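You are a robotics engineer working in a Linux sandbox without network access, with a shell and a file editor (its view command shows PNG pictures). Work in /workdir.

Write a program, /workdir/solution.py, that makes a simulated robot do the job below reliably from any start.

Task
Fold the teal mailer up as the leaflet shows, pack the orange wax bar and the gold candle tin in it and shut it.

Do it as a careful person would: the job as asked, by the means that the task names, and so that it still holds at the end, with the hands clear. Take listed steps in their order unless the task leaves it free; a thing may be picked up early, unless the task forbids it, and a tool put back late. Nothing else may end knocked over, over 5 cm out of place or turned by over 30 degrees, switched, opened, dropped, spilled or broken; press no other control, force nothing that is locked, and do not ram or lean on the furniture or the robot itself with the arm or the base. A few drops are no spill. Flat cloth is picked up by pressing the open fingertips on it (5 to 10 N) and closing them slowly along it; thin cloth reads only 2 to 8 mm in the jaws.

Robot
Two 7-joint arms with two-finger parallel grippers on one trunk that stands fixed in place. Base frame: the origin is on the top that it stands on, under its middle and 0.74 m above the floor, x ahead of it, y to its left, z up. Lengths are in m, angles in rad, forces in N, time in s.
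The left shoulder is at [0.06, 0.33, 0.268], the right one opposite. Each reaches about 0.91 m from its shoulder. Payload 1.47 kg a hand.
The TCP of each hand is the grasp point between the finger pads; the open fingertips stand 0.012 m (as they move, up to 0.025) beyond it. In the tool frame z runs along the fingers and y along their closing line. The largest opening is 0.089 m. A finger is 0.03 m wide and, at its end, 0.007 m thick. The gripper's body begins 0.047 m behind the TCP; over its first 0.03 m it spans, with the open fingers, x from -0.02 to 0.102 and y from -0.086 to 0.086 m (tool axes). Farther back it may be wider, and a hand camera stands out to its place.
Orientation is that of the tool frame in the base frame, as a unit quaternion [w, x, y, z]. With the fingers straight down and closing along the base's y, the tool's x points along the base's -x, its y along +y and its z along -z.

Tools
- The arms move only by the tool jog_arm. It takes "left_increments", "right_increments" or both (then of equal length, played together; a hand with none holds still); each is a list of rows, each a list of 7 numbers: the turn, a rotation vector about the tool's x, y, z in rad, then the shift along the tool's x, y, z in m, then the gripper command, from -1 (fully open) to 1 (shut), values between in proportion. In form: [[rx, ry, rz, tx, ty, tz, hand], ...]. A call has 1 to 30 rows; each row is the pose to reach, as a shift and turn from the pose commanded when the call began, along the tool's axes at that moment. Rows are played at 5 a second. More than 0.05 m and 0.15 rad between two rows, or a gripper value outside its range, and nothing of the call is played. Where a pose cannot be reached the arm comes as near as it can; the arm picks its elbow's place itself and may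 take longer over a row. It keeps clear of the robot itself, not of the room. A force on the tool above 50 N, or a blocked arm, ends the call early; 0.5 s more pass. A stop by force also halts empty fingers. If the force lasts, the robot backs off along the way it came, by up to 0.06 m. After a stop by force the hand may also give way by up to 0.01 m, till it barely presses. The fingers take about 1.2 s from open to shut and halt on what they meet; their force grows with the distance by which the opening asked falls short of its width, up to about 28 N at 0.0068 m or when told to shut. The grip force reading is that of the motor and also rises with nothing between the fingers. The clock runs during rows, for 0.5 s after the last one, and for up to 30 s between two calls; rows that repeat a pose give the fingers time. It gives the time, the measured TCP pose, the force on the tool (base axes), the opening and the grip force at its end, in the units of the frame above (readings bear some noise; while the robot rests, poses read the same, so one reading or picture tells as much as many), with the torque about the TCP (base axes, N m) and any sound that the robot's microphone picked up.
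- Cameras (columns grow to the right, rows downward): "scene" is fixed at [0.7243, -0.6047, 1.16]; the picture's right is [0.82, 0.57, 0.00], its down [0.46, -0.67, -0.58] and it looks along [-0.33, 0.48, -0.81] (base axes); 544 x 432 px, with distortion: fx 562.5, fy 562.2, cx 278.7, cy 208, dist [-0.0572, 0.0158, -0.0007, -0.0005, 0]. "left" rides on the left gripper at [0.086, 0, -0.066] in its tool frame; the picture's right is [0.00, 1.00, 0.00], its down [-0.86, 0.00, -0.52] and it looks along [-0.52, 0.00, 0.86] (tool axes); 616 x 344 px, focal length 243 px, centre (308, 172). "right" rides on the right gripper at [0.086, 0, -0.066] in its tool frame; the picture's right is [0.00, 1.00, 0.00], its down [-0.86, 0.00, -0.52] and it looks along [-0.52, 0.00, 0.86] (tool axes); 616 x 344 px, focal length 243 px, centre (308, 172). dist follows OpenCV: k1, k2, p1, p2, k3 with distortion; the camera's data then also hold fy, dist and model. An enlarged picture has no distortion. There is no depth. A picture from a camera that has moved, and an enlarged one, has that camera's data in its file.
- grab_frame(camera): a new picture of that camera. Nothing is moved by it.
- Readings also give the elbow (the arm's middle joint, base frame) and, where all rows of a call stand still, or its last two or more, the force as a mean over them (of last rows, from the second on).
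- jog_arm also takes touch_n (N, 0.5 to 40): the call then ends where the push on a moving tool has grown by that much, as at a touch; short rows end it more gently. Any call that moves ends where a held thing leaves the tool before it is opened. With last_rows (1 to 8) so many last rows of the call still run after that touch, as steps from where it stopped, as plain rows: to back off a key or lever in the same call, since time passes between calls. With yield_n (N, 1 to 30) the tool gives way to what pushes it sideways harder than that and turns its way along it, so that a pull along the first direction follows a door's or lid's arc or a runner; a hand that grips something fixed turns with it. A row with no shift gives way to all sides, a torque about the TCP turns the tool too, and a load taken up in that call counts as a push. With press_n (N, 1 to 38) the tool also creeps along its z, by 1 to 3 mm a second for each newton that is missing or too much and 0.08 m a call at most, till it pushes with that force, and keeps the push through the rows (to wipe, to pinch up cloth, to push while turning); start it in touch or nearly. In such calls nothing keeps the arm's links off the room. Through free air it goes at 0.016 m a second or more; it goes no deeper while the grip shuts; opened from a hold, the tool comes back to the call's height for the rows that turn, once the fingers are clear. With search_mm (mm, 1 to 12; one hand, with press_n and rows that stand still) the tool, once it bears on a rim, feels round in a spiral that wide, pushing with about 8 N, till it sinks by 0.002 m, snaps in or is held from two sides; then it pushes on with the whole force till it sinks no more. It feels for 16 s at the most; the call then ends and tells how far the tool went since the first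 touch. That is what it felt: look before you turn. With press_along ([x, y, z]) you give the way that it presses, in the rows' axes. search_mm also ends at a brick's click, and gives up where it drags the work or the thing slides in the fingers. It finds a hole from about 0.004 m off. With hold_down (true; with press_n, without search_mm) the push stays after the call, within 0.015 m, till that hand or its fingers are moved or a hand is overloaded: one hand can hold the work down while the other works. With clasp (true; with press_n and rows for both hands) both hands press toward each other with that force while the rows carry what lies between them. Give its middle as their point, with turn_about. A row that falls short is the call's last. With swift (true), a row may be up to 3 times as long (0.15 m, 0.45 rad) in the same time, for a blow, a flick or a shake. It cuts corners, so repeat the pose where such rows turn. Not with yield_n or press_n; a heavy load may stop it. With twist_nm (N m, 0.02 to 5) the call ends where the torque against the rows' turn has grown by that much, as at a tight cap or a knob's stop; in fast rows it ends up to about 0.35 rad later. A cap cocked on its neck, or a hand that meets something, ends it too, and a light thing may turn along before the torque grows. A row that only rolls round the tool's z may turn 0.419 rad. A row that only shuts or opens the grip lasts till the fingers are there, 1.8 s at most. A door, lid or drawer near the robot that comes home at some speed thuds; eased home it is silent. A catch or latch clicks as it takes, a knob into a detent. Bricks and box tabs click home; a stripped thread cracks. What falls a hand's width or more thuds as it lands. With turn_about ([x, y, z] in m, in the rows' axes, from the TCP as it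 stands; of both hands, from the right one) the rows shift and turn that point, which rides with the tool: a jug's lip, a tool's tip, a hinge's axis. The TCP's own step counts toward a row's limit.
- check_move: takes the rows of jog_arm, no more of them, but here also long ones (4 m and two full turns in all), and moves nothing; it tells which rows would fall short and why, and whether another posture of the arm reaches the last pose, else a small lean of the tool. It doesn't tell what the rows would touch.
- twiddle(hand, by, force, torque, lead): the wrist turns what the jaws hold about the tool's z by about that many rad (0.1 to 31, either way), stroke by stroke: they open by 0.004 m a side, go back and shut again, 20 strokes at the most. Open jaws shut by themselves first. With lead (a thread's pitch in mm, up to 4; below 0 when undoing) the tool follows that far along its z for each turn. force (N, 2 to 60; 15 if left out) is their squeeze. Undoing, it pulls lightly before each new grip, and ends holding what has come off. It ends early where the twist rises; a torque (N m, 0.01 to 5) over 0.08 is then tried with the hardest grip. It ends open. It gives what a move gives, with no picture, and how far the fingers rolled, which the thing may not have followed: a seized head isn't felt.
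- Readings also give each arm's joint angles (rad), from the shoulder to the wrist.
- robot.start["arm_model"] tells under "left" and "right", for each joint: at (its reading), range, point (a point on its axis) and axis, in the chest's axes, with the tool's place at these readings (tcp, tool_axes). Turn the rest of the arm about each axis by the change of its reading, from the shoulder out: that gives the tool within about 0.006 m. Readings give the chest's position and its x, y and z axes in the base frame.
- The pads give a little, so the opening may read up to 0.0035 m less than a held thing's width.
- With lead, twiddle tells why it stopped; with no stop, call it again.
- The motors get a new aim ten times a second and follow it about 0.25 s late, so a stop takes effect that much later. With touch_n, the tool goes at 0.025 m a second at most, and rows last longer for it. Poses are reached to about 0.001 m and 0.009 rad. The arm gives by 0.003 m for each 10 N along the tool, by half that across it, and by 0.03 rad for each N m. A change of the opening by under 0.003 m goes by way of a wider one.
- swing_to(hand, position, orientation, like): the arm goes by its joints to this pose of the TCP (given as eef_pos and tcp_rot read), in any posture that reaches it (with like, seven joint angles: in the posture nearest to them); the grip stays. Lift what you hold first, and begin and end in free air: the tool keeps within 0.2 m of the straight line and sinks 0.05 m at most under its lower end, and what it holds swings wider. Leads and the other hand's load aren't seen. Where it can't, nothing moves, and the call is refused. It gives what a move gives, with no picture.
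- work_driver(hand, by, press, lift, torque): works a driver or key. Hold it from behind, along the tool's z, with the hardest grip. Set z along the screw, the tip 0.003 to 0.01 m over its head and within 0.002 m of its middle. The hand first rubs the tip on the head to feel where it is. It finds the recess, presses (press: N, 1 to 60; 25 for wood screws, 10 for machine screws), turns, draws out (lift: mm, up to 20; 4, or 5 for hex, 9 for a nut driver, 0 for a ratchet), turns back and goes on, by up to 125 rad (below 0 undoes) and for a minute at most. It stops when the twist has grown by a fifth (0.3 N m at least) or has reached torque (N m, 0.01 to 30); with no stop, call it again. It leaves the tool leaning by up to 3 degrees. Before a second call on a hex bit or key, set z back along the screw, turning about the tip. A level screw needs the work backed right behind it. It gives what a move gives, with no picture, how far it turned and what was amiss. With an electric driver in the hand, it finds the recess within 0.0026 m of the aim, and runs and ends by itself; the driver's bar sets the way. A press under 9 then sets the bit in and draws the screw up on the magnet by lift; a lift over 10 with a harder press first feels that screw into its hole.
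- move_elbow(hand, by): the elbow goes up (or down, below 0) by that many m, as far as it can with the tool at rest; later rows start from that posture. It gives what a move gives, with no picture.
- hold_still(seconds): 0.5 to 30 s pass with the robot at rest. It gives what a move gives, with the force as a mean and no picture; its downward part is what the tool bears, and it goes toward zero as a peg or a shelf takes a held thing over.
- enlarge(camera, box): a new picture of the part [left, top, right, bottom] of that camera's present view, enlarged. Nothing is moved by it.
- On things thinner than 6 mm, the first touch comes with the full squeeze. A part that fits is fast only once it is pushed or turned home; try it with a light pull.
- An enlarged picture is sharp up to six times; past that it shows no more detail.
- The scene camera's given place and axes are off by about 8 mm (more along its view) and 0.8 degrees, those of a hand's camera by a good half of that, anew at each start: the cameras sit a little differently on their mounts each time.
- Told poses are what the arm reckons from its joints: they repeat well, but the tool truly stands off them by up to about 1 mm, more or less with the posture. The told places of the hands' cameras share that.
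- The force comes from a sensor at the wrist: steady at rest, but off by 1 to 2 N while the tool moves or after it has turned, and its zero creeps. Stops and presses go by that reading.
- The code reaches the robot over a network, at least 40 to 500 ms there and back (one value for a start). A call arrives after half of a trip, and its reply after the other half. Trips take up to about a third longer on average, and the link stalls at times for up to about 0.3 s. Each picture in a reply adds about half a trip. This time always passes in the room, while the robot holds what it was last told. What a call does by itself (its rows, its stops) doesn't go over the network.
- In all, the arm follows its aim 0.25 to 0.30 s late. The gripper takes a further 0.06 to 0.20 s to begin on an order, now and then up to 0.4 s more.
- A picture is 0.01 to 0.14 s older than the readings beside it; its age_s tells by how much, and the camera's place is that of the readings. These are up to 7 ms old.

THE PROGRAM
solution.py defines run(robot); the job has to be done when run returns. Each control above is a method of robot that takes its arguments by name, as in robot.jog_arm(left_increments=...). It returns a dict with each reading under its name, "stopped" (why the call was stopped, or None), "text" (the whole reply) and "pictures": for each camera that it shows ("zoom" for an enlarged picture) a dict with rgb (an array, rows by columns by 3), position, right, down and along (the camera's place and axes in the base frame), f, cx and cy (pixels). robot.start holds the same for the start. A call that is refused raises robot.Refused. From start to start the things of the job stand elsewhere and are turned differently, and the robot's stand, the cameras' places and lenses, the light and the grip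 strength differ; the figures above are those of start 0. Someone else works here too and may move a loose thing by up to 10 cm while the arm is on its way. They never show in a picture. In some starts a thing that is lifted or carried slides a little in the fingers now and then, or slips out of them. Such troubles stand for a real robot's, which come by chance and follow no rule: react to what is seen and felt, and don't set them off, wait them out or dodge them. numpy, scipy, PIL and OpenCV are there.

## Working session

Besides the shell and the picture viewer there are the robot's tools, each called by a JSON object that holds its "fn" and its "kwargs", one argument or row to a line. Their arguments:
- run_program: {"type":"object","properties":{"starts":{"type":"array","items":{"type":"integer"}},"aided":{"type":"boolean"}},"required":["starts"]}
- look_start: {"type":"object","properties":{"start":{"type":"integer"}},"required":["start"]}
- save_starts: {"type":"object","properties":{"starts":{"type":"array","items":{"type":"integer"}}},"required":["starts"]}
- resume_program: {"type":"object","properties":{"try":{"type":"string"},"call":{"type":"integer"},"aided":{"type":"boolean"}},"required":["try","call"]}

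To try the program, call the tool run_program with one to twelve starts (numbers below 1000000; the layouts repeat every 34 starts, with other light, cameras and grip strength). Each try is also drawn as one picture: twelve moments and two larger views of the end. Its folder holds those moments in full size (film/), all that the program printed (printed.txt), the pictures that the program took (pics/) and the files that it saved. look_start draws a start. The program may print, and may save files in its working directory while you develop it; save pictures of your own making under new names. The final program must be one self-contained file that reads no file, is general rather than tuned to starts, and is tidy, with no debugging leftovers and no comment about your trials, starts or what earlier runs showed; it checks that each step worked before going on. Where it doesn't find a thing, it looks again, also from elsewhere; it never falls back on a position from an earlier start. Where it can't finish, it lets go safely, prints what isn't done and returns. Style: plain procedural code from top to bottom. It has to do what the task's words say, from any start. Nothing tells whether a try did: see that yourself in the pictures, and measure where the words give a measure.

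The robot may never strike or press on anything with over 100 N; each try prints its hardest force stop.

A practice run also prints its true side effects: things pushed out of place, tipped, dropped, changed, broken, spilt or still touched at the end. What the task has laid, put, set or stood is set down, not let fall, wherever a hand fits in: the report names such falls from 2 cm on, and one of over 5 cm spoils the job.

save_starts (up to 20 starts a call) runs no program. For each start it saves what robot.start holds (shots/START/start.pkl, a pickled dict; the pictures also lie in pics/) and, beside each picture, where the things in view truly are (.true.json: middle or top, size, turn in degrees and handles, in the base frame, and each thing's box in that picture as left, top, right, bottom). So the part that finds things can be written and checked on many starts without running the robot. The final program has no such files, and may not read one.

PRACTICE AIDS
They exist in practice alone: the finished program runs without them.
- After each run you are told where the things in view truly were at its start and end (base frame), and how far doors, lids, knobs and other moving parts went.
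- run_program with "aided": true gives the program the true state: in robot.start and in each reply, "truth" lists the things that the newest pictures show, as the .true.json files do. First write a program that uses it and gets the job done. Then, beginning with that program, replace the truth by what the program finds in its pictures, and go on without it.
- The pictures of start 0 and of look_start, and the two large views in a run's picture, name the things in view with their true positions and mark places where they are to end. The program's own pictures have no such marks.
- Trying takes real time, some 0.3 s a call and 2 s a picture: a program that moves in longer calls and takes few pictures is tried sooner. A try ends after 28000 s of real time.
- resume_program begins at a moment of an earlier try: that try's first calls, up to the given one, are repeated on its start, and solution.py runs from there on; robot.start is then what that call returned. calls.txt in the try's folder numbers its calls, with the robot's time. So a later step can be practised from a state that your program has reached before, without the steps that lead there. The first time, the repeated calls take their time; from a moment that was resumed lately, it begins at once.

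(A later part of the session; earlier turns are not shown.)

View /workdir/view/starts0.png

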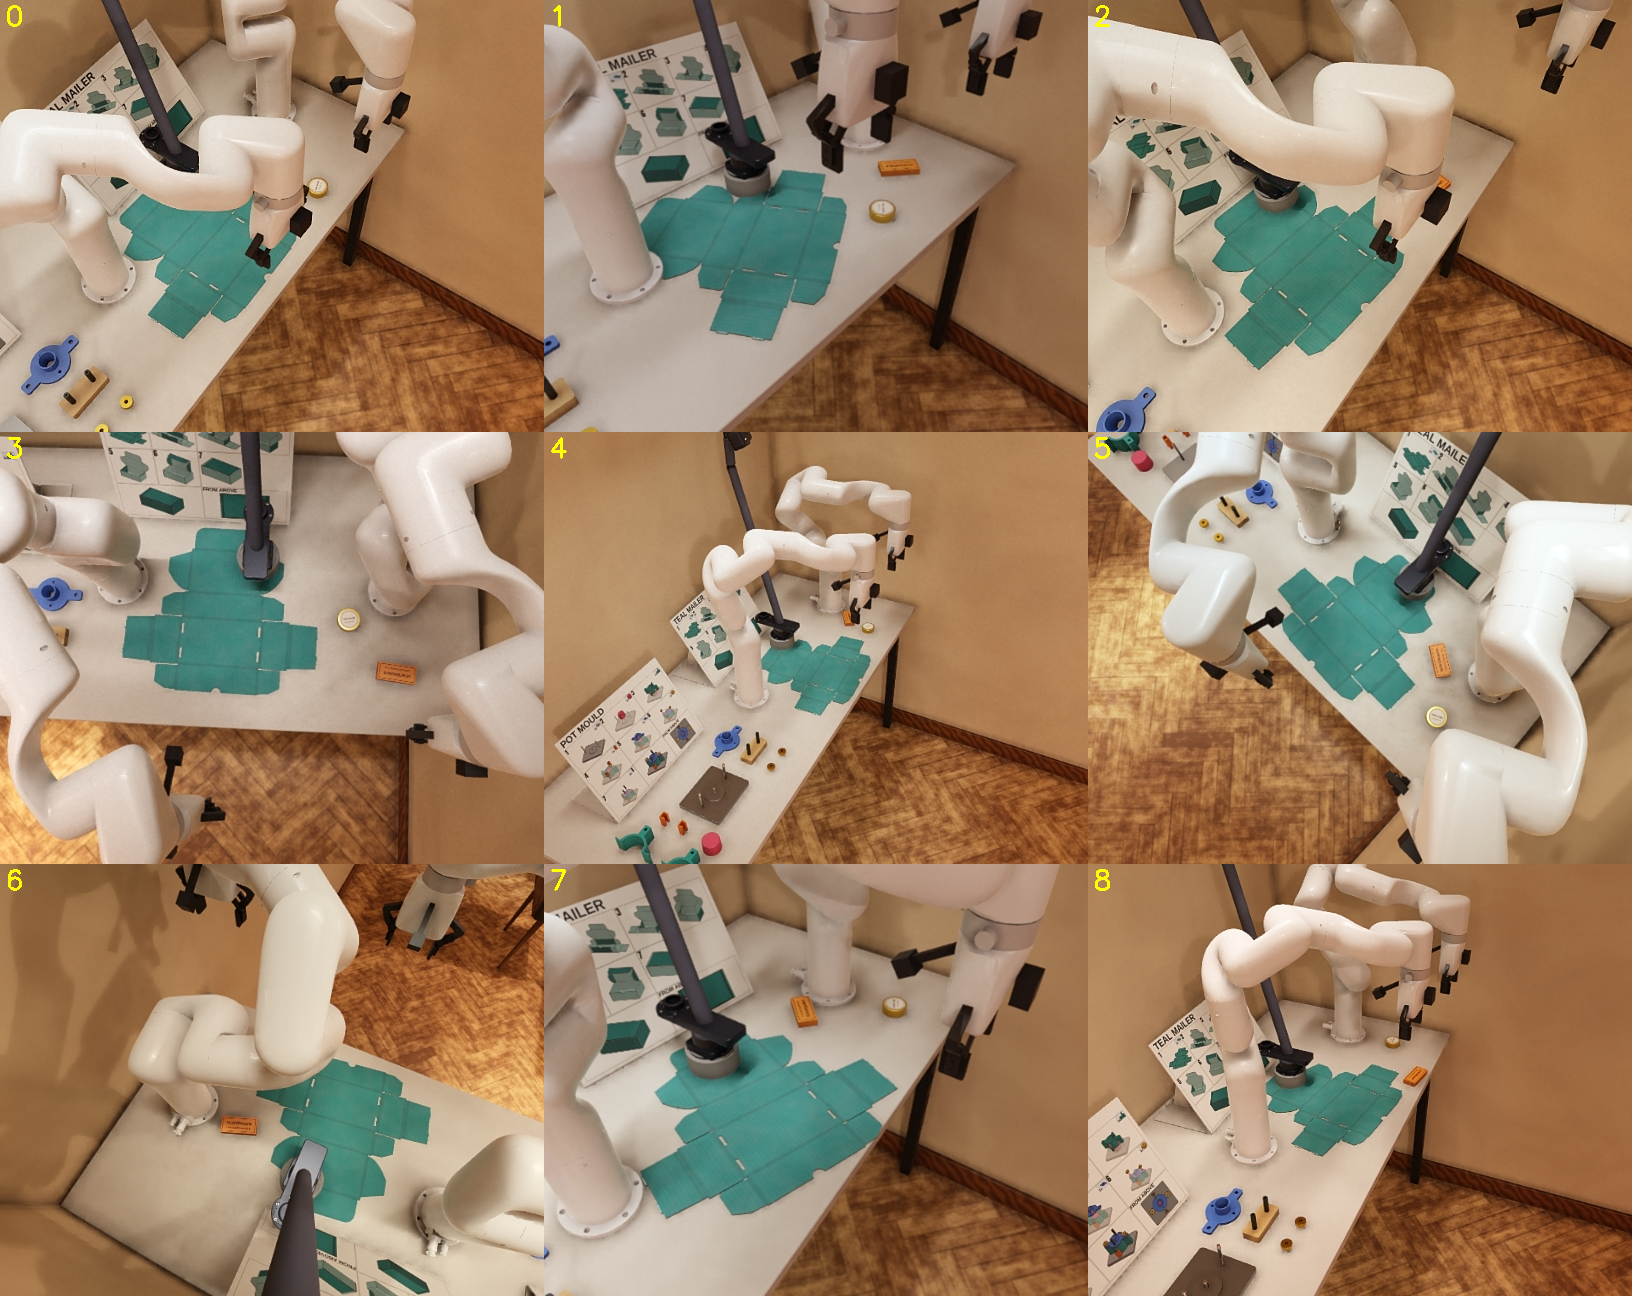

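View /workdir/view/starts1.png

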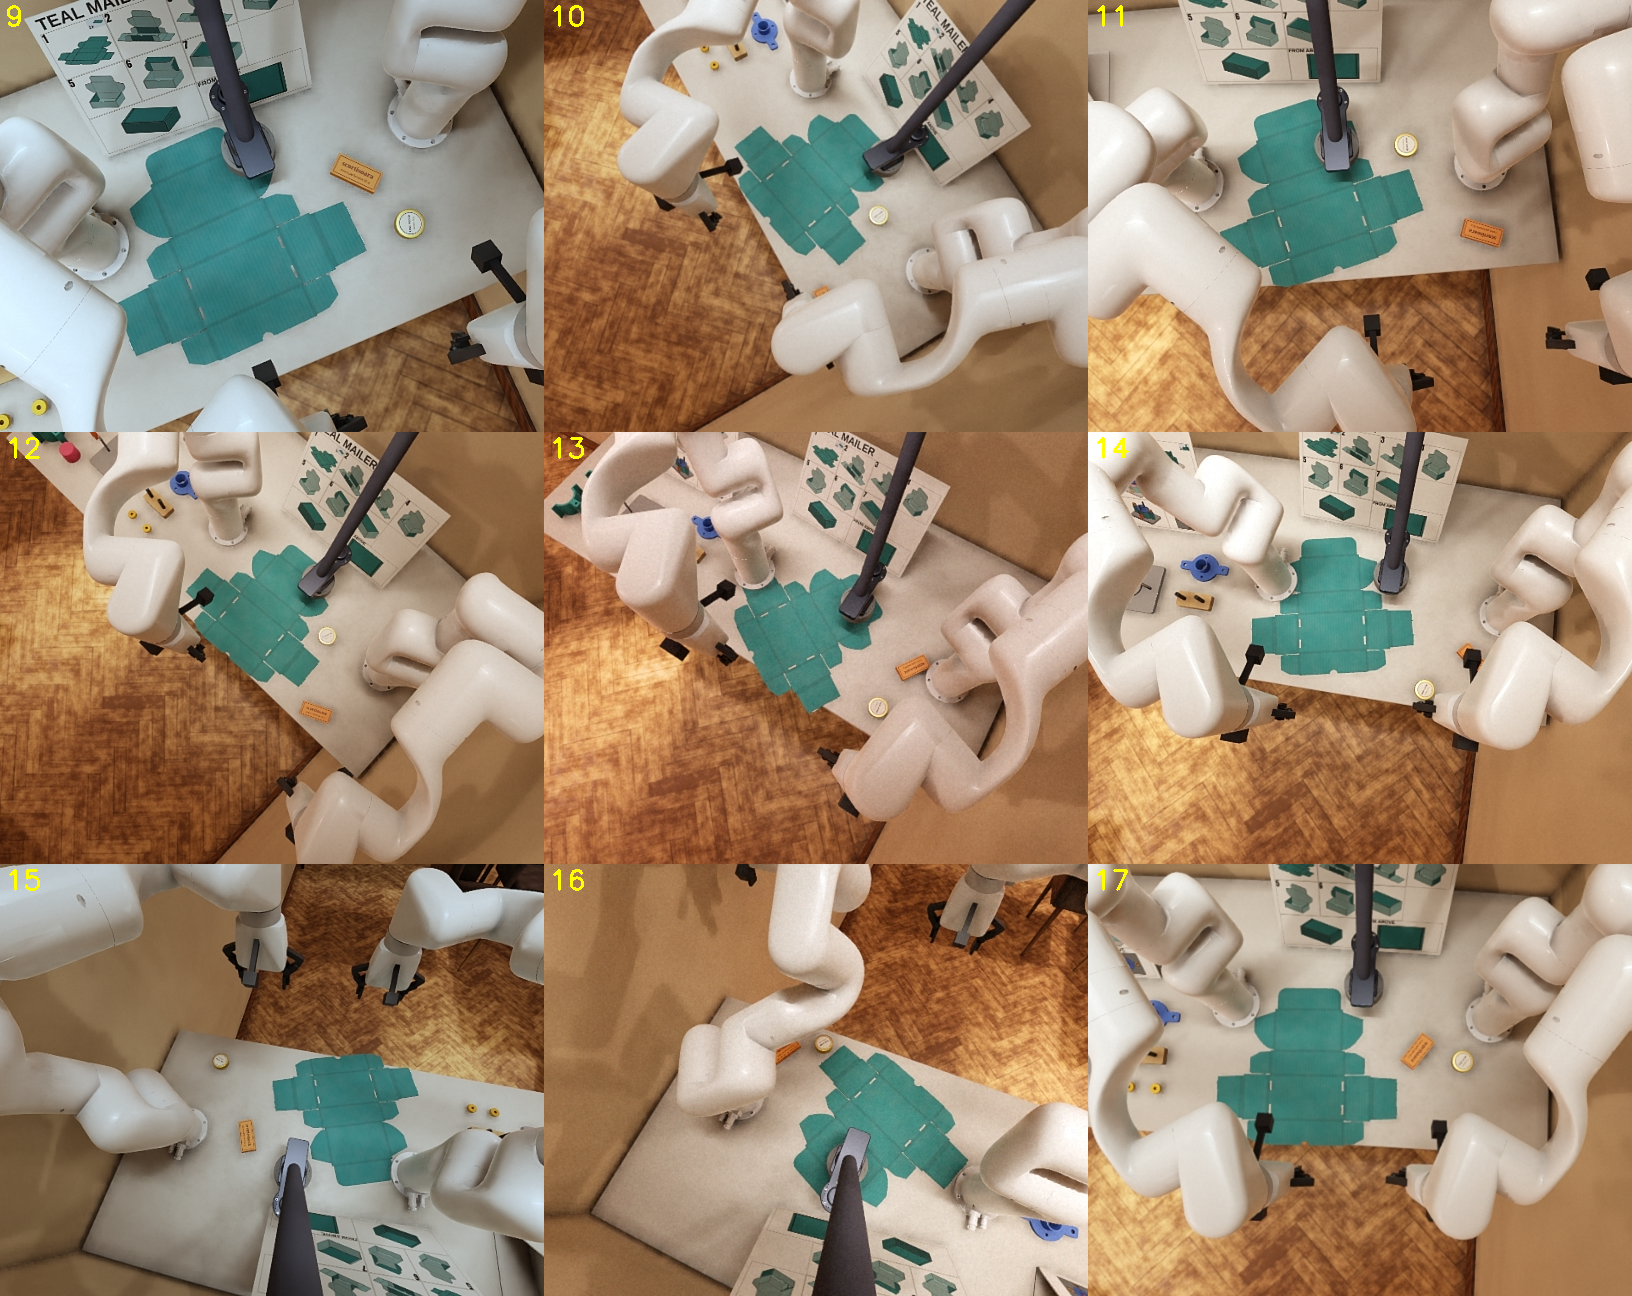

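View /workdir/view/starts2.png

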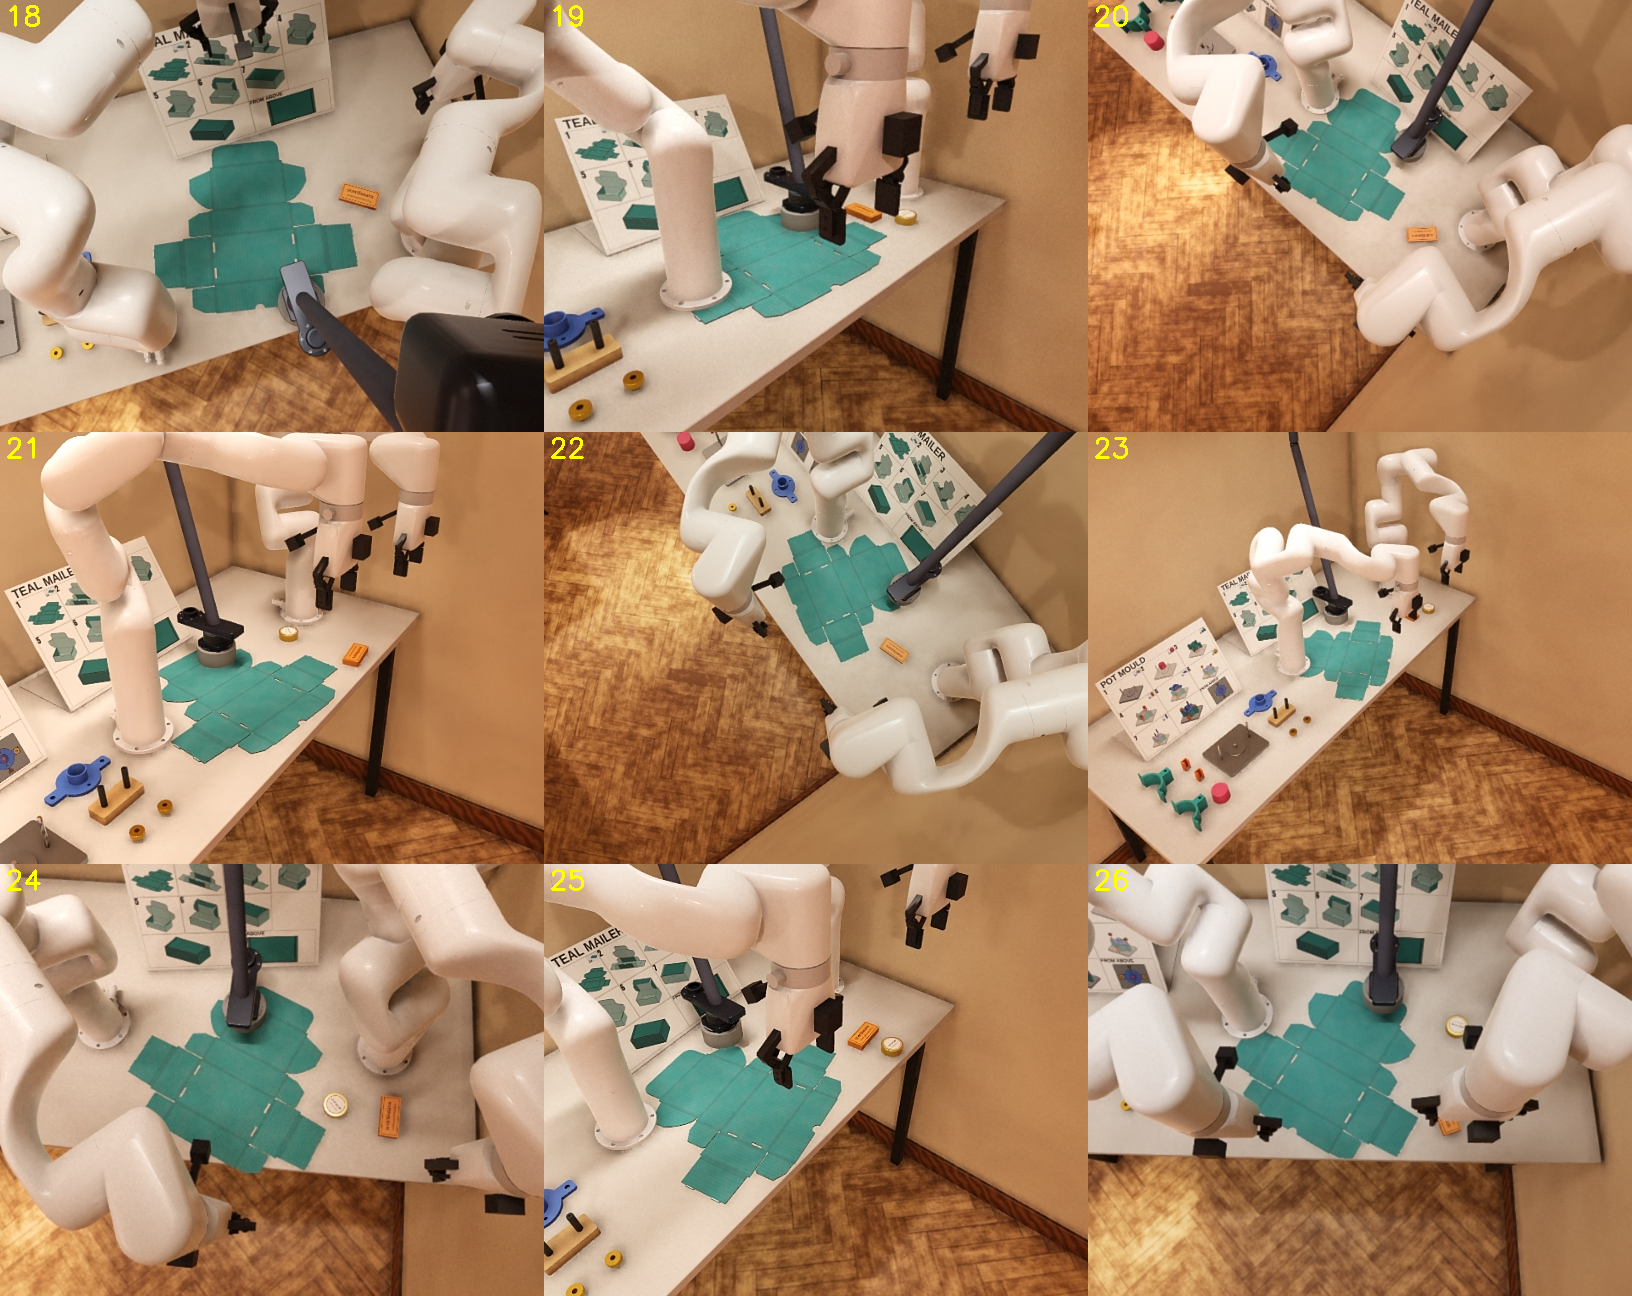

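View /workdir/view/starts3.png

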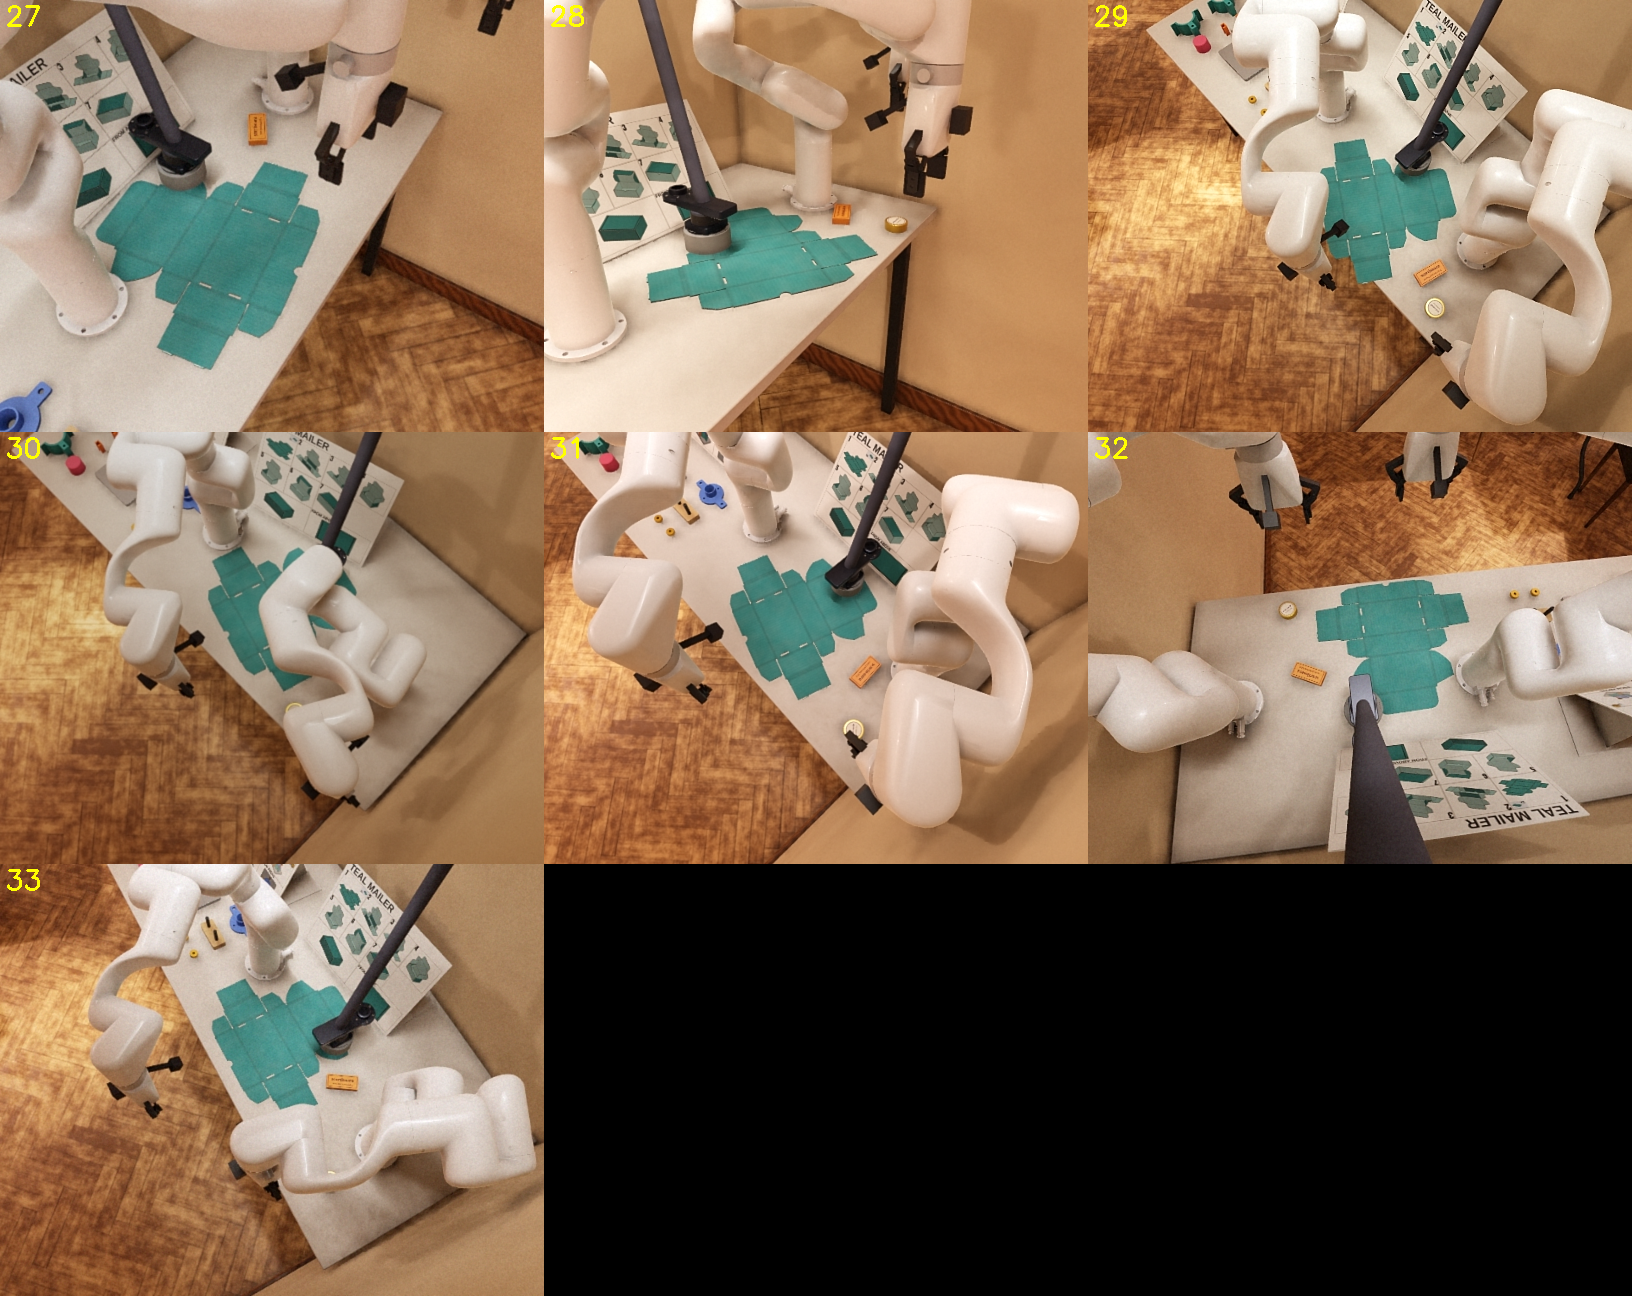

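```bash
cd /workdir; cat > tools/parts.py <<'E'
import json,numpy as np,collections
D=collections.defaultdict(list)
for s in range(34):
    T={}
    for c in ('scene','left','right'):
        for t in json.load(open(f'shots/{s}/pics/000_{c}.true.json'))['things']: T[t['name']]=t
    m=T['teal mailer']; c=np.array(m['centre']); 
    # precise yaw from far parts
    a=np.radians(m['yaw'])
    if 'teal mailer left inner wall' in T and 'teal mailer right inner wall' in T:
        d=np.array(T['teal mailer right inner wall']['handles'][0])-T['teal mailer left inner wall']['handles'][0]
        a=np.arctan2(d[1],d[0])
    R=np.array([[np.cos(a),-np.sin(a),0],[np.sin(a),np.cos(a),0],[0,0,1]])
    for n,t in T.items():
        if 'moves' in t and 'teal' in n:
            D[n].append(np.r_[R.T@(t['centre']-c),R.T@(t['pivot']-c),R.T@t['axis'],R.T@(t.get('handles',[t['centre']])[0]-c),np.array(t['shut_open'])/1000])
        if 'inside' in n: D[n].append(R.T@(t['top']-c))
np.set_printoptions(precision=1,suppress=True,linewidth=200)
for n,v in D.items(): print(n.ljust(35),len(v),np.mean(v,0)*1000)
E
python3 tools/parts.py
cat > solution.py <<'E'
import numpy as np, cv2, json
from scipy.spatial.transform import Rotation as Rot
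def pose(r,h):
    q=r[h+'_tcp_rot']; return np.array(r[h+'_eef_pos']),Rot.from_quat([q[1],q[2],q[3],q[0]]).as_matrix()
def go(robot,r,h,p,R,g=-1):
    p0,R0=pose(r,h)
    d=R0.T@(np.array(p)-p0); rv=Rot.from_matrix(R0.T@R).as_rotvec()
    n=int(max(np.linalg.norm(d)/0.04,np.linalg.norm(rv)/0.12))+1
    rows=[list(rv*k/n)+list(d*k/n)+[g] for k in range(1,n+1)]
    r=robot.jog_arm(**{h+'_increments':rows}); print(r['text']); return r
def run(robot):
    r=robot.start
    print([a for a in dir(robot)])
    D=np.diag([-1.,1,-1])
    r=go(robot,r,'left',[0.3,0.35,0.3],D)
    z=robot.grab_frame(camera='scene'); print(z.keys(), z['text'])
    print(json.dumps(z.get('truth')))
    for b in ([125,0,345,175],[130,20,240,110],[220,0,330,90],[150,70,260,160],[230,50,340,140]):
        z=robot.enlarge(camera='scene',box=b)
    print(z['text'])
    R=Rot.from_rotvec([0,-0.6,0]).as_matrix()@D
    r=go(robot,r,'left',[0.36,-0.02,0.24],R)
    z=robot.enlarge(camera='left',box=[108,0,508,230])
    for b in ([108,0,308,115],[308,0,508,115],[108,100,308,215],[308,100,508,215]):
        z=robot.enlarge(camera='left',box=b)
    R=Rot.from_rotvec([0,0.3,0]).as_matrix()@D
    r=go(robot,r,'left',[0.24,0.06,0.25],R)
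    print(json.dumps(r.get('truth')))
E
```

```text
teal mailer inside                  33 [0.  3.9 1. ]
teal mailer left front ear          32 [-119.9  -86.8    0.   -94.9  -88.8    0.     0.  1000.4    0.  -139.4  -82.9    0.    90.     0. ]
teal mailer front wall              33 [    0.1   -87.8     0.      0.1   -56.6     0.  -1000.4    -0.1     0.      0.1   -87.8     0.     90.      0. ]
teal mailer right front ear         33 [  120.    -86.6     0.     94.9   -88.8     0.      0.1 -1000.4     0.    139.3   -82.7     0.     90.      0. ]
teal mailer left outer wall         29 [-130.1   -0.1    0.   -98.3   -0.3    0.    -0.4 1000.5    0.  -130.1   -0.1    0.    90.     0. ]
teal mailer left wall top           25 [-164.9   -0.2    0.  -161.3   -0.1    0.     0.3 1000.2    0.  -164.9   -0.2    0.    90.     0. ]
teal mailer left inner wall         23 [-199.2   -0.1    0.  -168.1   -0.2    0.     0.8 1000.     0.  -222.4   -0.1    0.    90.     0. ]
teal mailer right outer wall        34 [  129.9    -0.1     0.     98.4    -0.      0.     -0.2 -1000.4     0.    129.9    -0.1     0.     90.      0. ]
teal mailer left back ear           19 [-119.9   86.6    0.   -94.8   88.7    0.     1.5 1000.     0.  -139.3   82.6    0.    90.     0. ]
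teal mailer back wall               27 [  -0.1   88.2    0.    -0.1   56.4    0.  1000.3   -0.1    0.    -0.1   88.2    0.    90.     0. ]
teal mailer right wall top          32 [  164.8    -0.1     0.    161.2    -0.1     0.     -0.1 -1000.5     0.    164.8    -0.1     0.     90.      0. ]
teal mailer left lid wing           2 [-110.   174.7    0.   -87.3  173.2    0.     5.1 1000.9    0.  -133.2  186.2    0.    90.     0. ]
teal mailer right inner wall        31 [  199.1    -0.1     0.    168.1    -0.1     0.     -0.5 -1000.4     0.    222.3    -0.1     0.     90.      0. ]
teal mailer right back ear          25 [  119.9    86.5     0.     94.8    88.7     0.     -0.3 -1000.1     0.    139.5    82.7     0.     90.      0. ]
teal mailer lid                     3 [  0.5 174.5   0.    0.3 119.1   0.  999.7  -3.1   0.    0.5 174.5   0.   90.    0. ]
teal mailer tuck flap               1 [   1.   256.9    0.     1.2  229.5    0.  1000.2   -9.3    0.     1.1  277.3    0.    90.     0. ]
teal mailer right lid wing          4 [ 110.5  174.6    0.    87.   172.9    0.    -1.3 -998.5    0.   133.2  186.3    0.    90.     0. ]
```

{"fn": "run_program", "kwargs": {
  "starts": [18],
  "aided": true
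}}

```text
start 18: the program ran to its end; ended at 11 s after 14 calls; force stops 0; side effects: none; picture: runs/004_start18/film.png
truly, at the start (base frame, m): teal mailer middle [0.134, 0.065, 0.002], turned -101.0 degrees; orange wax bar middle [0.194, -0.212, 0.009], turned -125.0 degrees; teal mailer inside top [0.138, 0.064, 0.003], turned -101.0 degrees; gold candle tin middle [0.185, -0.38, 0.01], turned -60.0 degrees; leaflet middle [0.523, -0.025, 0.133], turned -89.0 degrees; teal mailer tuck flap middle [0.386, 0.015, 0.002], turned to -0.0 degrees (shut 90.0, open 0.0); teal mailer lid middle [0.305, 0.031, 0.002], turned to -0.0 degrees (shut 90.0, open 0.0); teal mailer right lid wing middle [0.284, -0.077, 0.002], turned to 0.0 degrees (shut 90.0, open 0.0); teal mailer left lid wing middle [0.327, 0.139, 0.002], turned to 0.0 degrees (shut 90.0, open 0.0); teal mailer right inner wall middle [0.095, -0.13, 0.002], turned to 0.0 degrees (shut 90.0, open 0.0); teal mailer right back ear middle [0.196, -0.069, 0.002], turned to 0.0 degrees (shut 90.0, open 0.0); teal mailer right wall top middle [0.102, -0.096, 0.002], turned to 0.0 degrees (shut 90.0, open 0.0); teal mailer back wall middle [0.221, 0.048, 0.002], turned to -0.0 degrees (shut 90.0, open 0.0); teal mailer right outer wall middle [0.109, -0.062, 0.002], turned to -0.0 degrees (shut 90.0, open 0.0); teal mailer left back ear middle [0.243, 0.166, 0.002], turned to 0.0 degrees (shut 90.0, open 0.0)
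truly, at the end (base frame, m): teal mailer middle [0.134, 0.065, 0.002], turned -101.0 degrees; orange wax bar middle [0.194, -0.212, 0.009], turned -125.0 degrees; teal mailer inside top [0.138, 0.064, 0.003], turned -101.0 degrees; gold candle tin middle [0.185, -0.38, 0.01], turned -60.0 degrees; teal mailer back wall middle [0.221, 0.048, 0.002], turned to -0.0 degrees (shut 90.0, open 0.0); teal mailer lid middle [0.305, 0.031, 0.002], turned to -0.0 degrees (shut 90.0, open 0.0); teal mailer left back ear middle [0.243, 0.166, 0.002], turned to 0.0 degrees (shut 90.0, open 0.0); teal mailer left lid wing middle [0.327, 0.139, 0.002], turned to 0.0 degrees (shut 90.0, open 0.0); teal mailer right back ear middle [0.196, -0.069, 0.002], turned to 0.0 degrees (shut 90.0, open 0.0); teal mailer right lid wing middle [0.284, -0.077, 0.002], turned to 0.0 degrees (shut 90.0, open 0.0); teal mailer tuck flap middle [0.386, 0.015, 0.002], turned to -0.0 degrees (shut 90.0, open 0.0); teal mailer left outer wall middle [0.16, 0.193, 0.002], turned to 0.0 degrees (shut 90.0, open 0.0); teal mailer right outer wall middle [0.109, -0.062, 0.002], turned to -0.0 degrees (shut 90.0, open 0.0); teal mailer left wall top middle [0.166, 0.227, 0.002], turned to 0.0 degrees (shut 90.0, open 0.0); teal mailer front wall middle [0.048, 0.082, 0.002], turned to 0.0 degrees (shut 90.0, open 0.0); teal mailer right wall top middle [0.102, -0.096, 0.002], turned to 0.0 degrees (shut 90.0, open 0.0)
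truly, parts that move: teal mailer tuck flap turns from 90 (shut) to 0 (open) degrees: -0 at the start, -0 to -0 on the way, -0 at the end; teal mailer lid turns from 90 (shut) to 0 (open) degrees: -0 at the start, -0 to -0 on the way, -0 at the end; teal mailer right lid wing turns from 90 (shut) to 0 (open) degrees: 0 at the start, 0 to 0 on the way, 0 at the end; teal mailer left lid wing turns from 90 (shut) to 0 (open) degrees: 0 at the start, 0 to 0 on the way, 0 at the end; teal mailer right inner wall turns from 90 (shut) to 0 (open) degrees: 0 at the start, 0 to 0 on the way, 0 at the end; teal mailer right back ear turns from 90 (shut) to 0 (open) degrees: 0 at the start, 0 to 0 on the way, 0 at the end; teal mailer right wall top turns from 90 (shut) to 0 (open) degrees: 0 at the start, 0 to 0 on the way, 0 at the end; teal mailer back wall turns from 90 (shut) to 0 (open) degrees: -0 at the start, -0 to -0 on the way, -0 at the end
 [0.054, 0.054, 0.02], "yaw": -60.0, "tilt": 0, "foot_top_z": [0.0, 0.021]}, {"name": "teal mailer back wall", "centre": [0.221, 0.048, 0.002], "moves": "turns", "axis": [-0.2, -0.98, 0.0], "pivot": [0.19, 0.054, 0.002], "now": -0.0, "shut_open": [90.0, 0.0]}, {"name": "teal mailer lid", "centre": [0.305, 0.031, 0.002], "moves": "turns", "axis": [-0.2, -0.98, 0.0], "pivot": [0.251, 0.042, 0.002], "now": -0.0, "shut_open": [90.0, 0.0]}, {"name": "teal mailer left back ear", "centre": [0.243, 0.166, 0.002], "handles": [[0.243, 0.186, 0.002]], "moves": "turns", "axis": [0.98, -0.2, 0.0], "pivot": [0.24, 0.141, 0.002], "now": 0.0, "shut_open": [90.0, 0.0]}, {"name": "teal mailer left lid wing", "centre": [0.327, 0.139, 0.002], "handles": [[0.343, 0.159, 0.002]], "moves": "turns", "axis": [0.98, -0.2, 0.0], "pivot": [0.321, 0.117, 0.002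], "now": 0.0, "shut_open": [90.0, 0.0]}, {"name": "teal mailer right back ear", "centre": [0.196, -0.069, 0.002], "handles": [[0.188, -0.088, 0.002]], "moves": "turns", "axis": [-0.98, 0.2, 0.0], "pivot": [0.203, -0.045, 0.002], "now": 0.0, "shut_open": [90.0, 0.0]}, {"name": "teal mailer right lid wing", "centre": [0.284, -0.077, 0.002], "handles": [[0.291, -0.102, 0.002]], "moves": "turns", "axis": [-0.98, 0.2, 0.0], "pivot": [0.287, -0.054, 0.002], "now": 0.0, "shut_open": [90.0, 0.0]}, {"name": "teal mailer tuck flap", "centre": [0.386, 0.015, 0.002], "handles": [[0.406, 0.011, 0.002]], "moves": "turns", "axis": [-0.2, -0.98, 0.0], "pivot": [0.359, 0.02, 0.002], "now": -0.0, "shut_open": [90.0, 0.0]}, {"name": "teal mailer left outer wall", "centre": [0.16, 0.193, 0.002], "moves": "turns", "axis": [0.98, -0.2, 0.0], "pivot": [0.153, 0.162, 0.002], "now": 0.0, "shut_open": [90.0, 0.0]}, {"name": "teal mailer right outer wall", "centre": [0.109, -0.062, 0.002], "moves": "turns", "axis": [-0.98, 0.2, 0.0], "pivot": [0.115, -0.031, 0.002], "now": -0.0, "shut_open": [90.0, 0.0]}, {"name": "teal mailer left wall top", "centre": [0.166, 0.227, 0.002], "moves": "turns", "axis": [0.98, -0.2, 0.0], "pivot": [0.166, 0.223, 0.002], "now": 0.0, "shut_open": [90.0, 0.0]}, {"name": "teal mailer front wall", "centre": [0.048, 0.082, 0.002], "moves": "turns", "axis": [0.2, 0.98, 0.0], "pivot": [0.079, 0.076, 0.002], "now": 0.0, "shut_open": [90.0, 0.0]}, {"name": "teal mailer right wall top", "centre": [0.102, -0.096, 0.002], "moves": "turns", "axis": [-0.98, 0.2, 0.0], "pivot": [0.102, -0.093, 0.002], "now": 0.0, "shut_open": [90.0, 0.0]}]
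```

```bash
cd /workdir; ls runs/004_start18 runs/004_start18/*/; cat runs/004_start18/calls.txt | cut -c1-200; cut -c1-400 runs/004_start18/printed.txt | head -50
```

```text
runs/004_start18:
calls.txt
film
film.png
pics
printed.txt
solution.py

runs/004_start18/film/:
00_0s.png
01_0s.png
02_3s.png
03_3s.png
04_3s.png
05_3s.png
06_8s.png
07_8s.png
08_8s.png
09_8s.png
10_11s.png
11_11s.png

runs/004_start18/pics/:
000_left.json
000_left.png
000_right.json
000_right.png
000_scene.json
000_scene.png
002_scene.json
002_scene.png
003_zoom.json
003_zoom.png
004_zoom.json
004_zoom.png
005_zoom.json
005_zoom.png
006_zoom.json
006_zoom.png
007_zoom.json
007_zoom.png
009_zoom.json
009_zoom.png
010_zoom.json
010_zoom.png
011_zoom.json
011_zoom.png
012_zoom.json
012_zoom.png
014_zoom.json
014_zoom.png
1 2.8 s jog_arm
2 3.0 s grab_frame
3 3.2 s enlarge
4 3.5 s enlarge
5 3.7 s enlarge
6 4.0 s enlarge
7 4.2 s enlarge
8 7.0 s jog_arm
9 7.2 s enlarge
10 7.5 s enlarge
11 7.7 s enlarge
12 8.0 s enlarge
13 8.3 s enlarge
14 10.7 s jog_arm
['Refused', '__class__', '__delattr__', '__dict__', '__dir__', '__doc__', '__eq__', '__firstlineno__', '__format__', '__ge__', '__getattr__', '__getattribute__', '__getstate__', '__gt__', '__hash__', '__init__', '__init_subclass__', '__le__', '__lt__', '__module__', '__ne__', '__new__', '__reduce__', '__reduce_ex__', '__repr__', '__setattr__', '__sizeof__', '__static_attributes__', '__str__', '__s
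time_s: 2.8
left_eef_pos: [0.2993, 0.3498, 0.2992]
left_tcp_rot: [-0.001, 0.002, 1.0, -0.002]
left_force: [-0.1, -0.2, -0.1]
left_torque: [0.03, -0.02, 0.0]
left_finger_gap: 0.0888
left_gripper_force: 0.0
left_joint angles: [0.452, -0.915, -0.344, 2.499, -0.267, 1.529, -2.897]
left_elbow: [-0.1139, 0.4339, 0.486]
right_eef_pos: [0.2683, -0.377, 0.24]
right_tcp_rot: [0.0, -0.001, 1.0, 0.0]
right_force: [-0.4, 0.0, -0.1]
right_torque: [0.0, -0.06, 0.0]
right_finger_gap: 0.0888
right_gripper_force: 0.1
right_joint angles: [-0.915, -1.122, 0.476, 2.712, 0.426, 1.51, 2.417]
right_elbow: [-0.07, -0.122, 0.4369]
left joints allow a turn about the tool's z of: [1.571, -6.283]
chest position: [-0.0001, -0.0001, 0.2681]
chest axes: [[1.0, 0.0001, 0.0], [-0.0001, 1.0, 0.0], [0.0, 0.0, 1.0]]
dict_keys(['stopped', 'text', 'taken', 'truth', 'pictures']) taken
[{"name": "teal mailer", "centre": [0.134, 0.065, 0.002], "size": [0.196, 0.113, 0.003], "yaw": -101.0, "tilt": 0, "foot_top_z": [0.0, 0.003]}, {"name": "orange wax bar", "centre": [0.194, -0.212, 0.009], "size": [0.09, 0.042, 0.017], "yaw": -125.0, "tilt": 0, "foot_top_z": [0.0, 0.017]}, {"name": "teal mailer inside", "top": [0.138, 0.064, 0.003], "size": [0.152, 0.086], "yaw": -101.0}, {"name": 
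4.78 times; it has an f, cx and cy of its own
time_s: 7.0
left_eef_pos: [0.3625, -0.0194, 0.2391]
left_tcp_rot: [0.294, -0.004, 0.956, 0.003]
left_force: [0.2, -0.3, 0.2]
left_torque: [0.0, 0.01, 0.03]
left_finger_gap: 0.0888
left_gripper_force: 0.2
left_joint angles: [0.529, -0.241, 0.485, 2.379, -0.599, 0.747, -1.714]
left_elbow: [0.0259, 0.3209, 0.5638]
right_eef_pos: [0.2683, -0.3771, 0.2399]
right_tcp_rot: [0.0, -0.001, 1.0, -0.001]
right_force: [0.0, 0.2, 0.5]
right_torque: [-0.02, 0.01, 0.0]
right_finger_gap: 0.0888
right_gripper_force: 0.0
right_joint angles: [-0.915, -1.124, 0.476, 2.712, 0.426, 1.51, 2.417]
right_elbow: [-0.07, -0.122, 0.4369]
left joints allow a turn about the tool's z of: [1.396, -5.76]
chest position: [-0.0001, -0.0001, 0.2681]
chest axes: [[1.0, 0.0, 0.0], [0.0, 1.0, 0.0], [0.0, 0.0, 1.0]]
time_s: 10.7
left_eef_pos: [0.2403, 0.0601, 0.2496]
left_tcp_rot: [-0.146, 0.002, 0.989, -0.001]
left_force: [0.3, 0.1, 0.2]
left_torque: [0.01, 0.04, -0.01]
left_finger_gap: 0.0888
```

View /workdir/runs/004_start18/film.png

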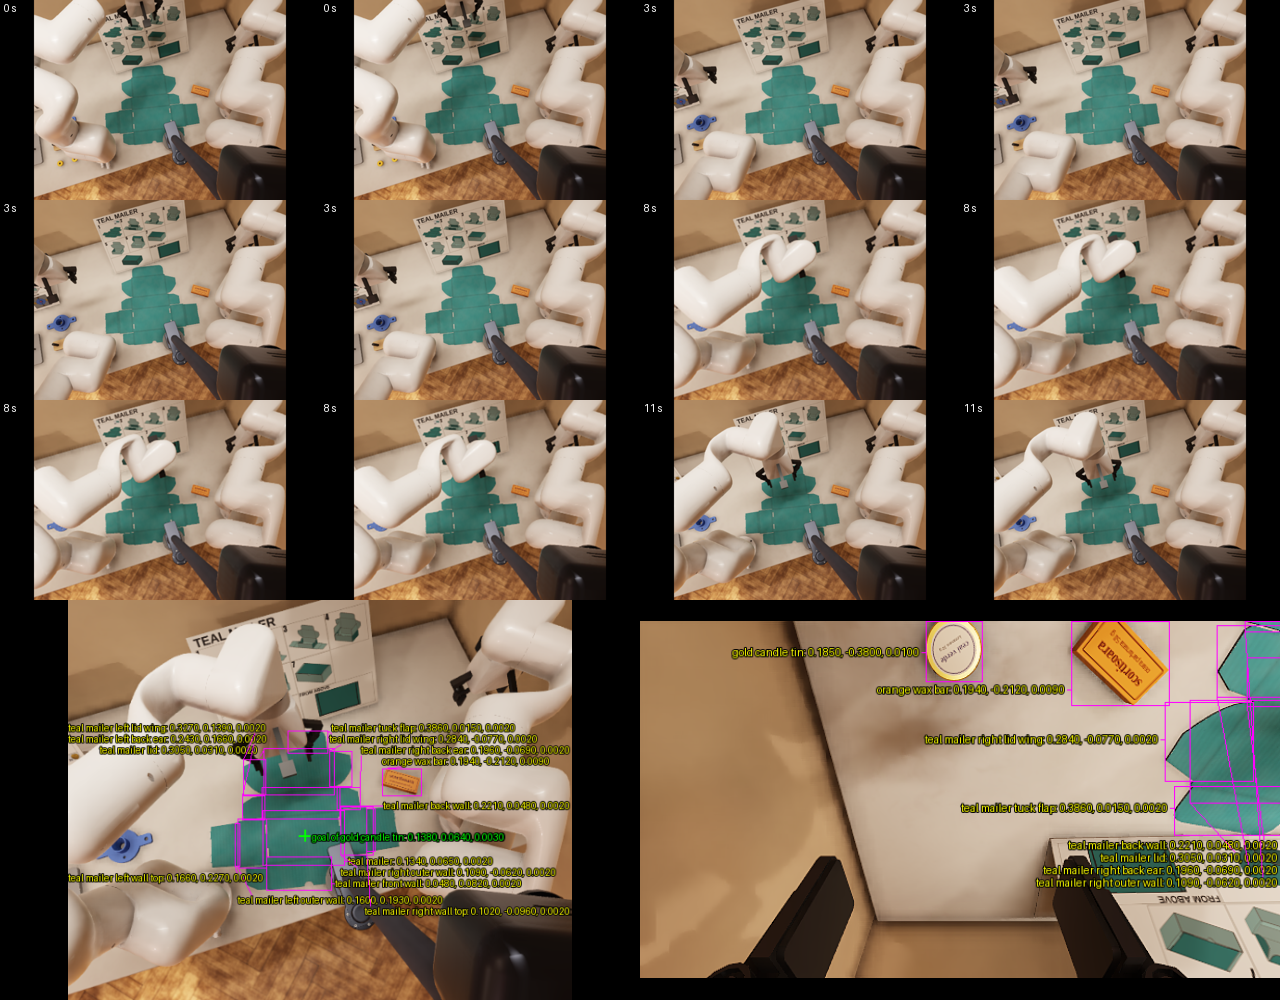

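```bash
cd /workdir/runs/004_start18/pics; python3 -c "
import cv2,numpy as np
for n in ['003','004','009','010','014']: print(n,cv2.imread(n+'_zoom.png').shape, open(n+'_zoom.json').read())
"; tail -22 ../printed.txt | cut -c1-200
```

```text
003 (435, 544, 3) {"position": [-0.0713, 0.0743, 0.986], "right": [-0.3032, -0.9529, 0.0], "down": [-0.9071, 0.2887, -0.3063], "along": [0.2919, -0.0929, -0.9519], "f": 1063.0, "cx": 380.3, "cy": 515.3, "age_s": 0.045}
004 (435, 544, 3) {"position": [-0.0713, 0.0743, 0.986], "right": [-0.3032, -0.9529, 0.0], "down": [-0.9071, 0.2887, -0.3063], "along": [0.2919, -0.0929, -0.9519], "f": 2053.4, "cx": 717.8, "cy": 896.9, "age_s": 0.016}
009 (344, 616, 3) {"position": [0.2542, -0.0212, 0.2443], "right": [-0.0085, 1.0, 0.0037], "down": [0.4174, 0.0002, 0.9088], "along": [0.9087, 0.0093, -0.4174], "f": 362.9, "cx": 308.0, "cy": 257.3, "age_s": 0.02}
010 (344, 616, 3) {"position": [0.2543, -0.021, 0.2447], "right": [-0.0088, 1.0, 0.0032], "down": [0.4167, 0.0007, 0.909], "along": [0.909, 0.0093, -0.4167], "f": 725.8, "cx": 607.1, "cy": 514.5, "age_s": 0.037}
014 (344, 616, 3) {"position": [0.2543, -0.0212, 0.245], "right": [-0.0084, 1.0, 0.0026], "down": [0.4165, 0.0011, 0.9092], "along": [0.9091, 0.0087, -0.4165], "f": 725.8, "cx": 8.9, "cy": 215.4, "age_s": 0.038}
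chest axes: [[1.0, 0.0, 0.0], [0.0, 1.0, 0.0], [0.0, 0.0, 1.0]]
time_s: 10.7
left_eef_pos: [0.2403, 0.0601, 0.2496]
left_tcp_rot: [-0.146, 0.002, 0.989, -0.001]
left_force: [0.3, 0.1, 0.2]
left_torque: [0.01, 0.04, -0.01]
left_finger_gap: 0.0888
left_gripper_force: 0.0
left_joint angles: [0.719, -0.354, 0.096, 2.314, 0.25, 1.391, -2.412]
left_elbow: [0.017, 0.361, 0.5609]
right_eef_pos: [0.2683, -0.3771, 0.24]
right_tcp_rot: [0.0, -0.001, 1.0, 0.0]
right_force: [-0.4, -0.1, 0.2]
right_torque: [0.02, -0.05, 0.0]
right_finger_gap: 0.0888
right_gripper_force: 0.0
right_joint angles: [-0.915, -1.122, 0.476, 2.712, 0.426, 1.51, 2.417]
right_elbow: [-0.07, -0.122, 0.4369]
left joints allow a turn about the tool's z of: [0.698, -6.283]
chest position: [-0.0001, -0.0001, 0.2681]
chest axes: [[1.0, 0.0, 0.0], [0.0, 1.0, 0.0], [0.0, 0.0, 1.0]]
[{"name": "teal mailer", "centre": [0.134, 0.065, 0.002], "size": [0.196, 0.113, 0.003], "yaw": -101.0, "tilt": 0, "foot_top_z": [0.0, 0.003]}, {"name": "orange wax bar", "centre": [0.194, -0.212, 0.0
```

View /workdir/runs/004_start18/pics/003_zoom.png

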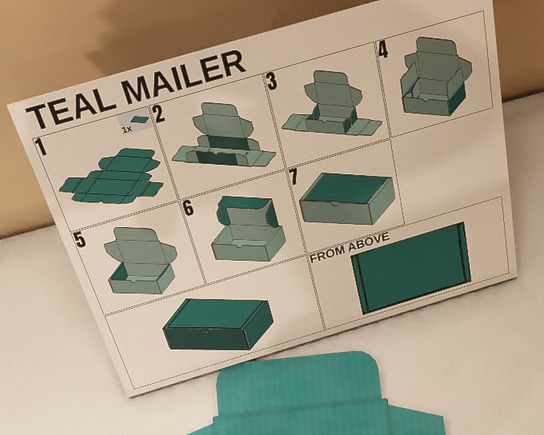

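```bash
cd /workdir/runs/004_start18/pics; python3 -c "
import cv2,numpy as np
I=[cv2.imread(n+'_zoom.png') for n in ['004','005','006','007']]
cv2.imwrite('/workdir/view/a.png',np.vstack([np.hstack(I[:2]),np.hstack(I[2:])]))
"
```

```text
(no output)
```

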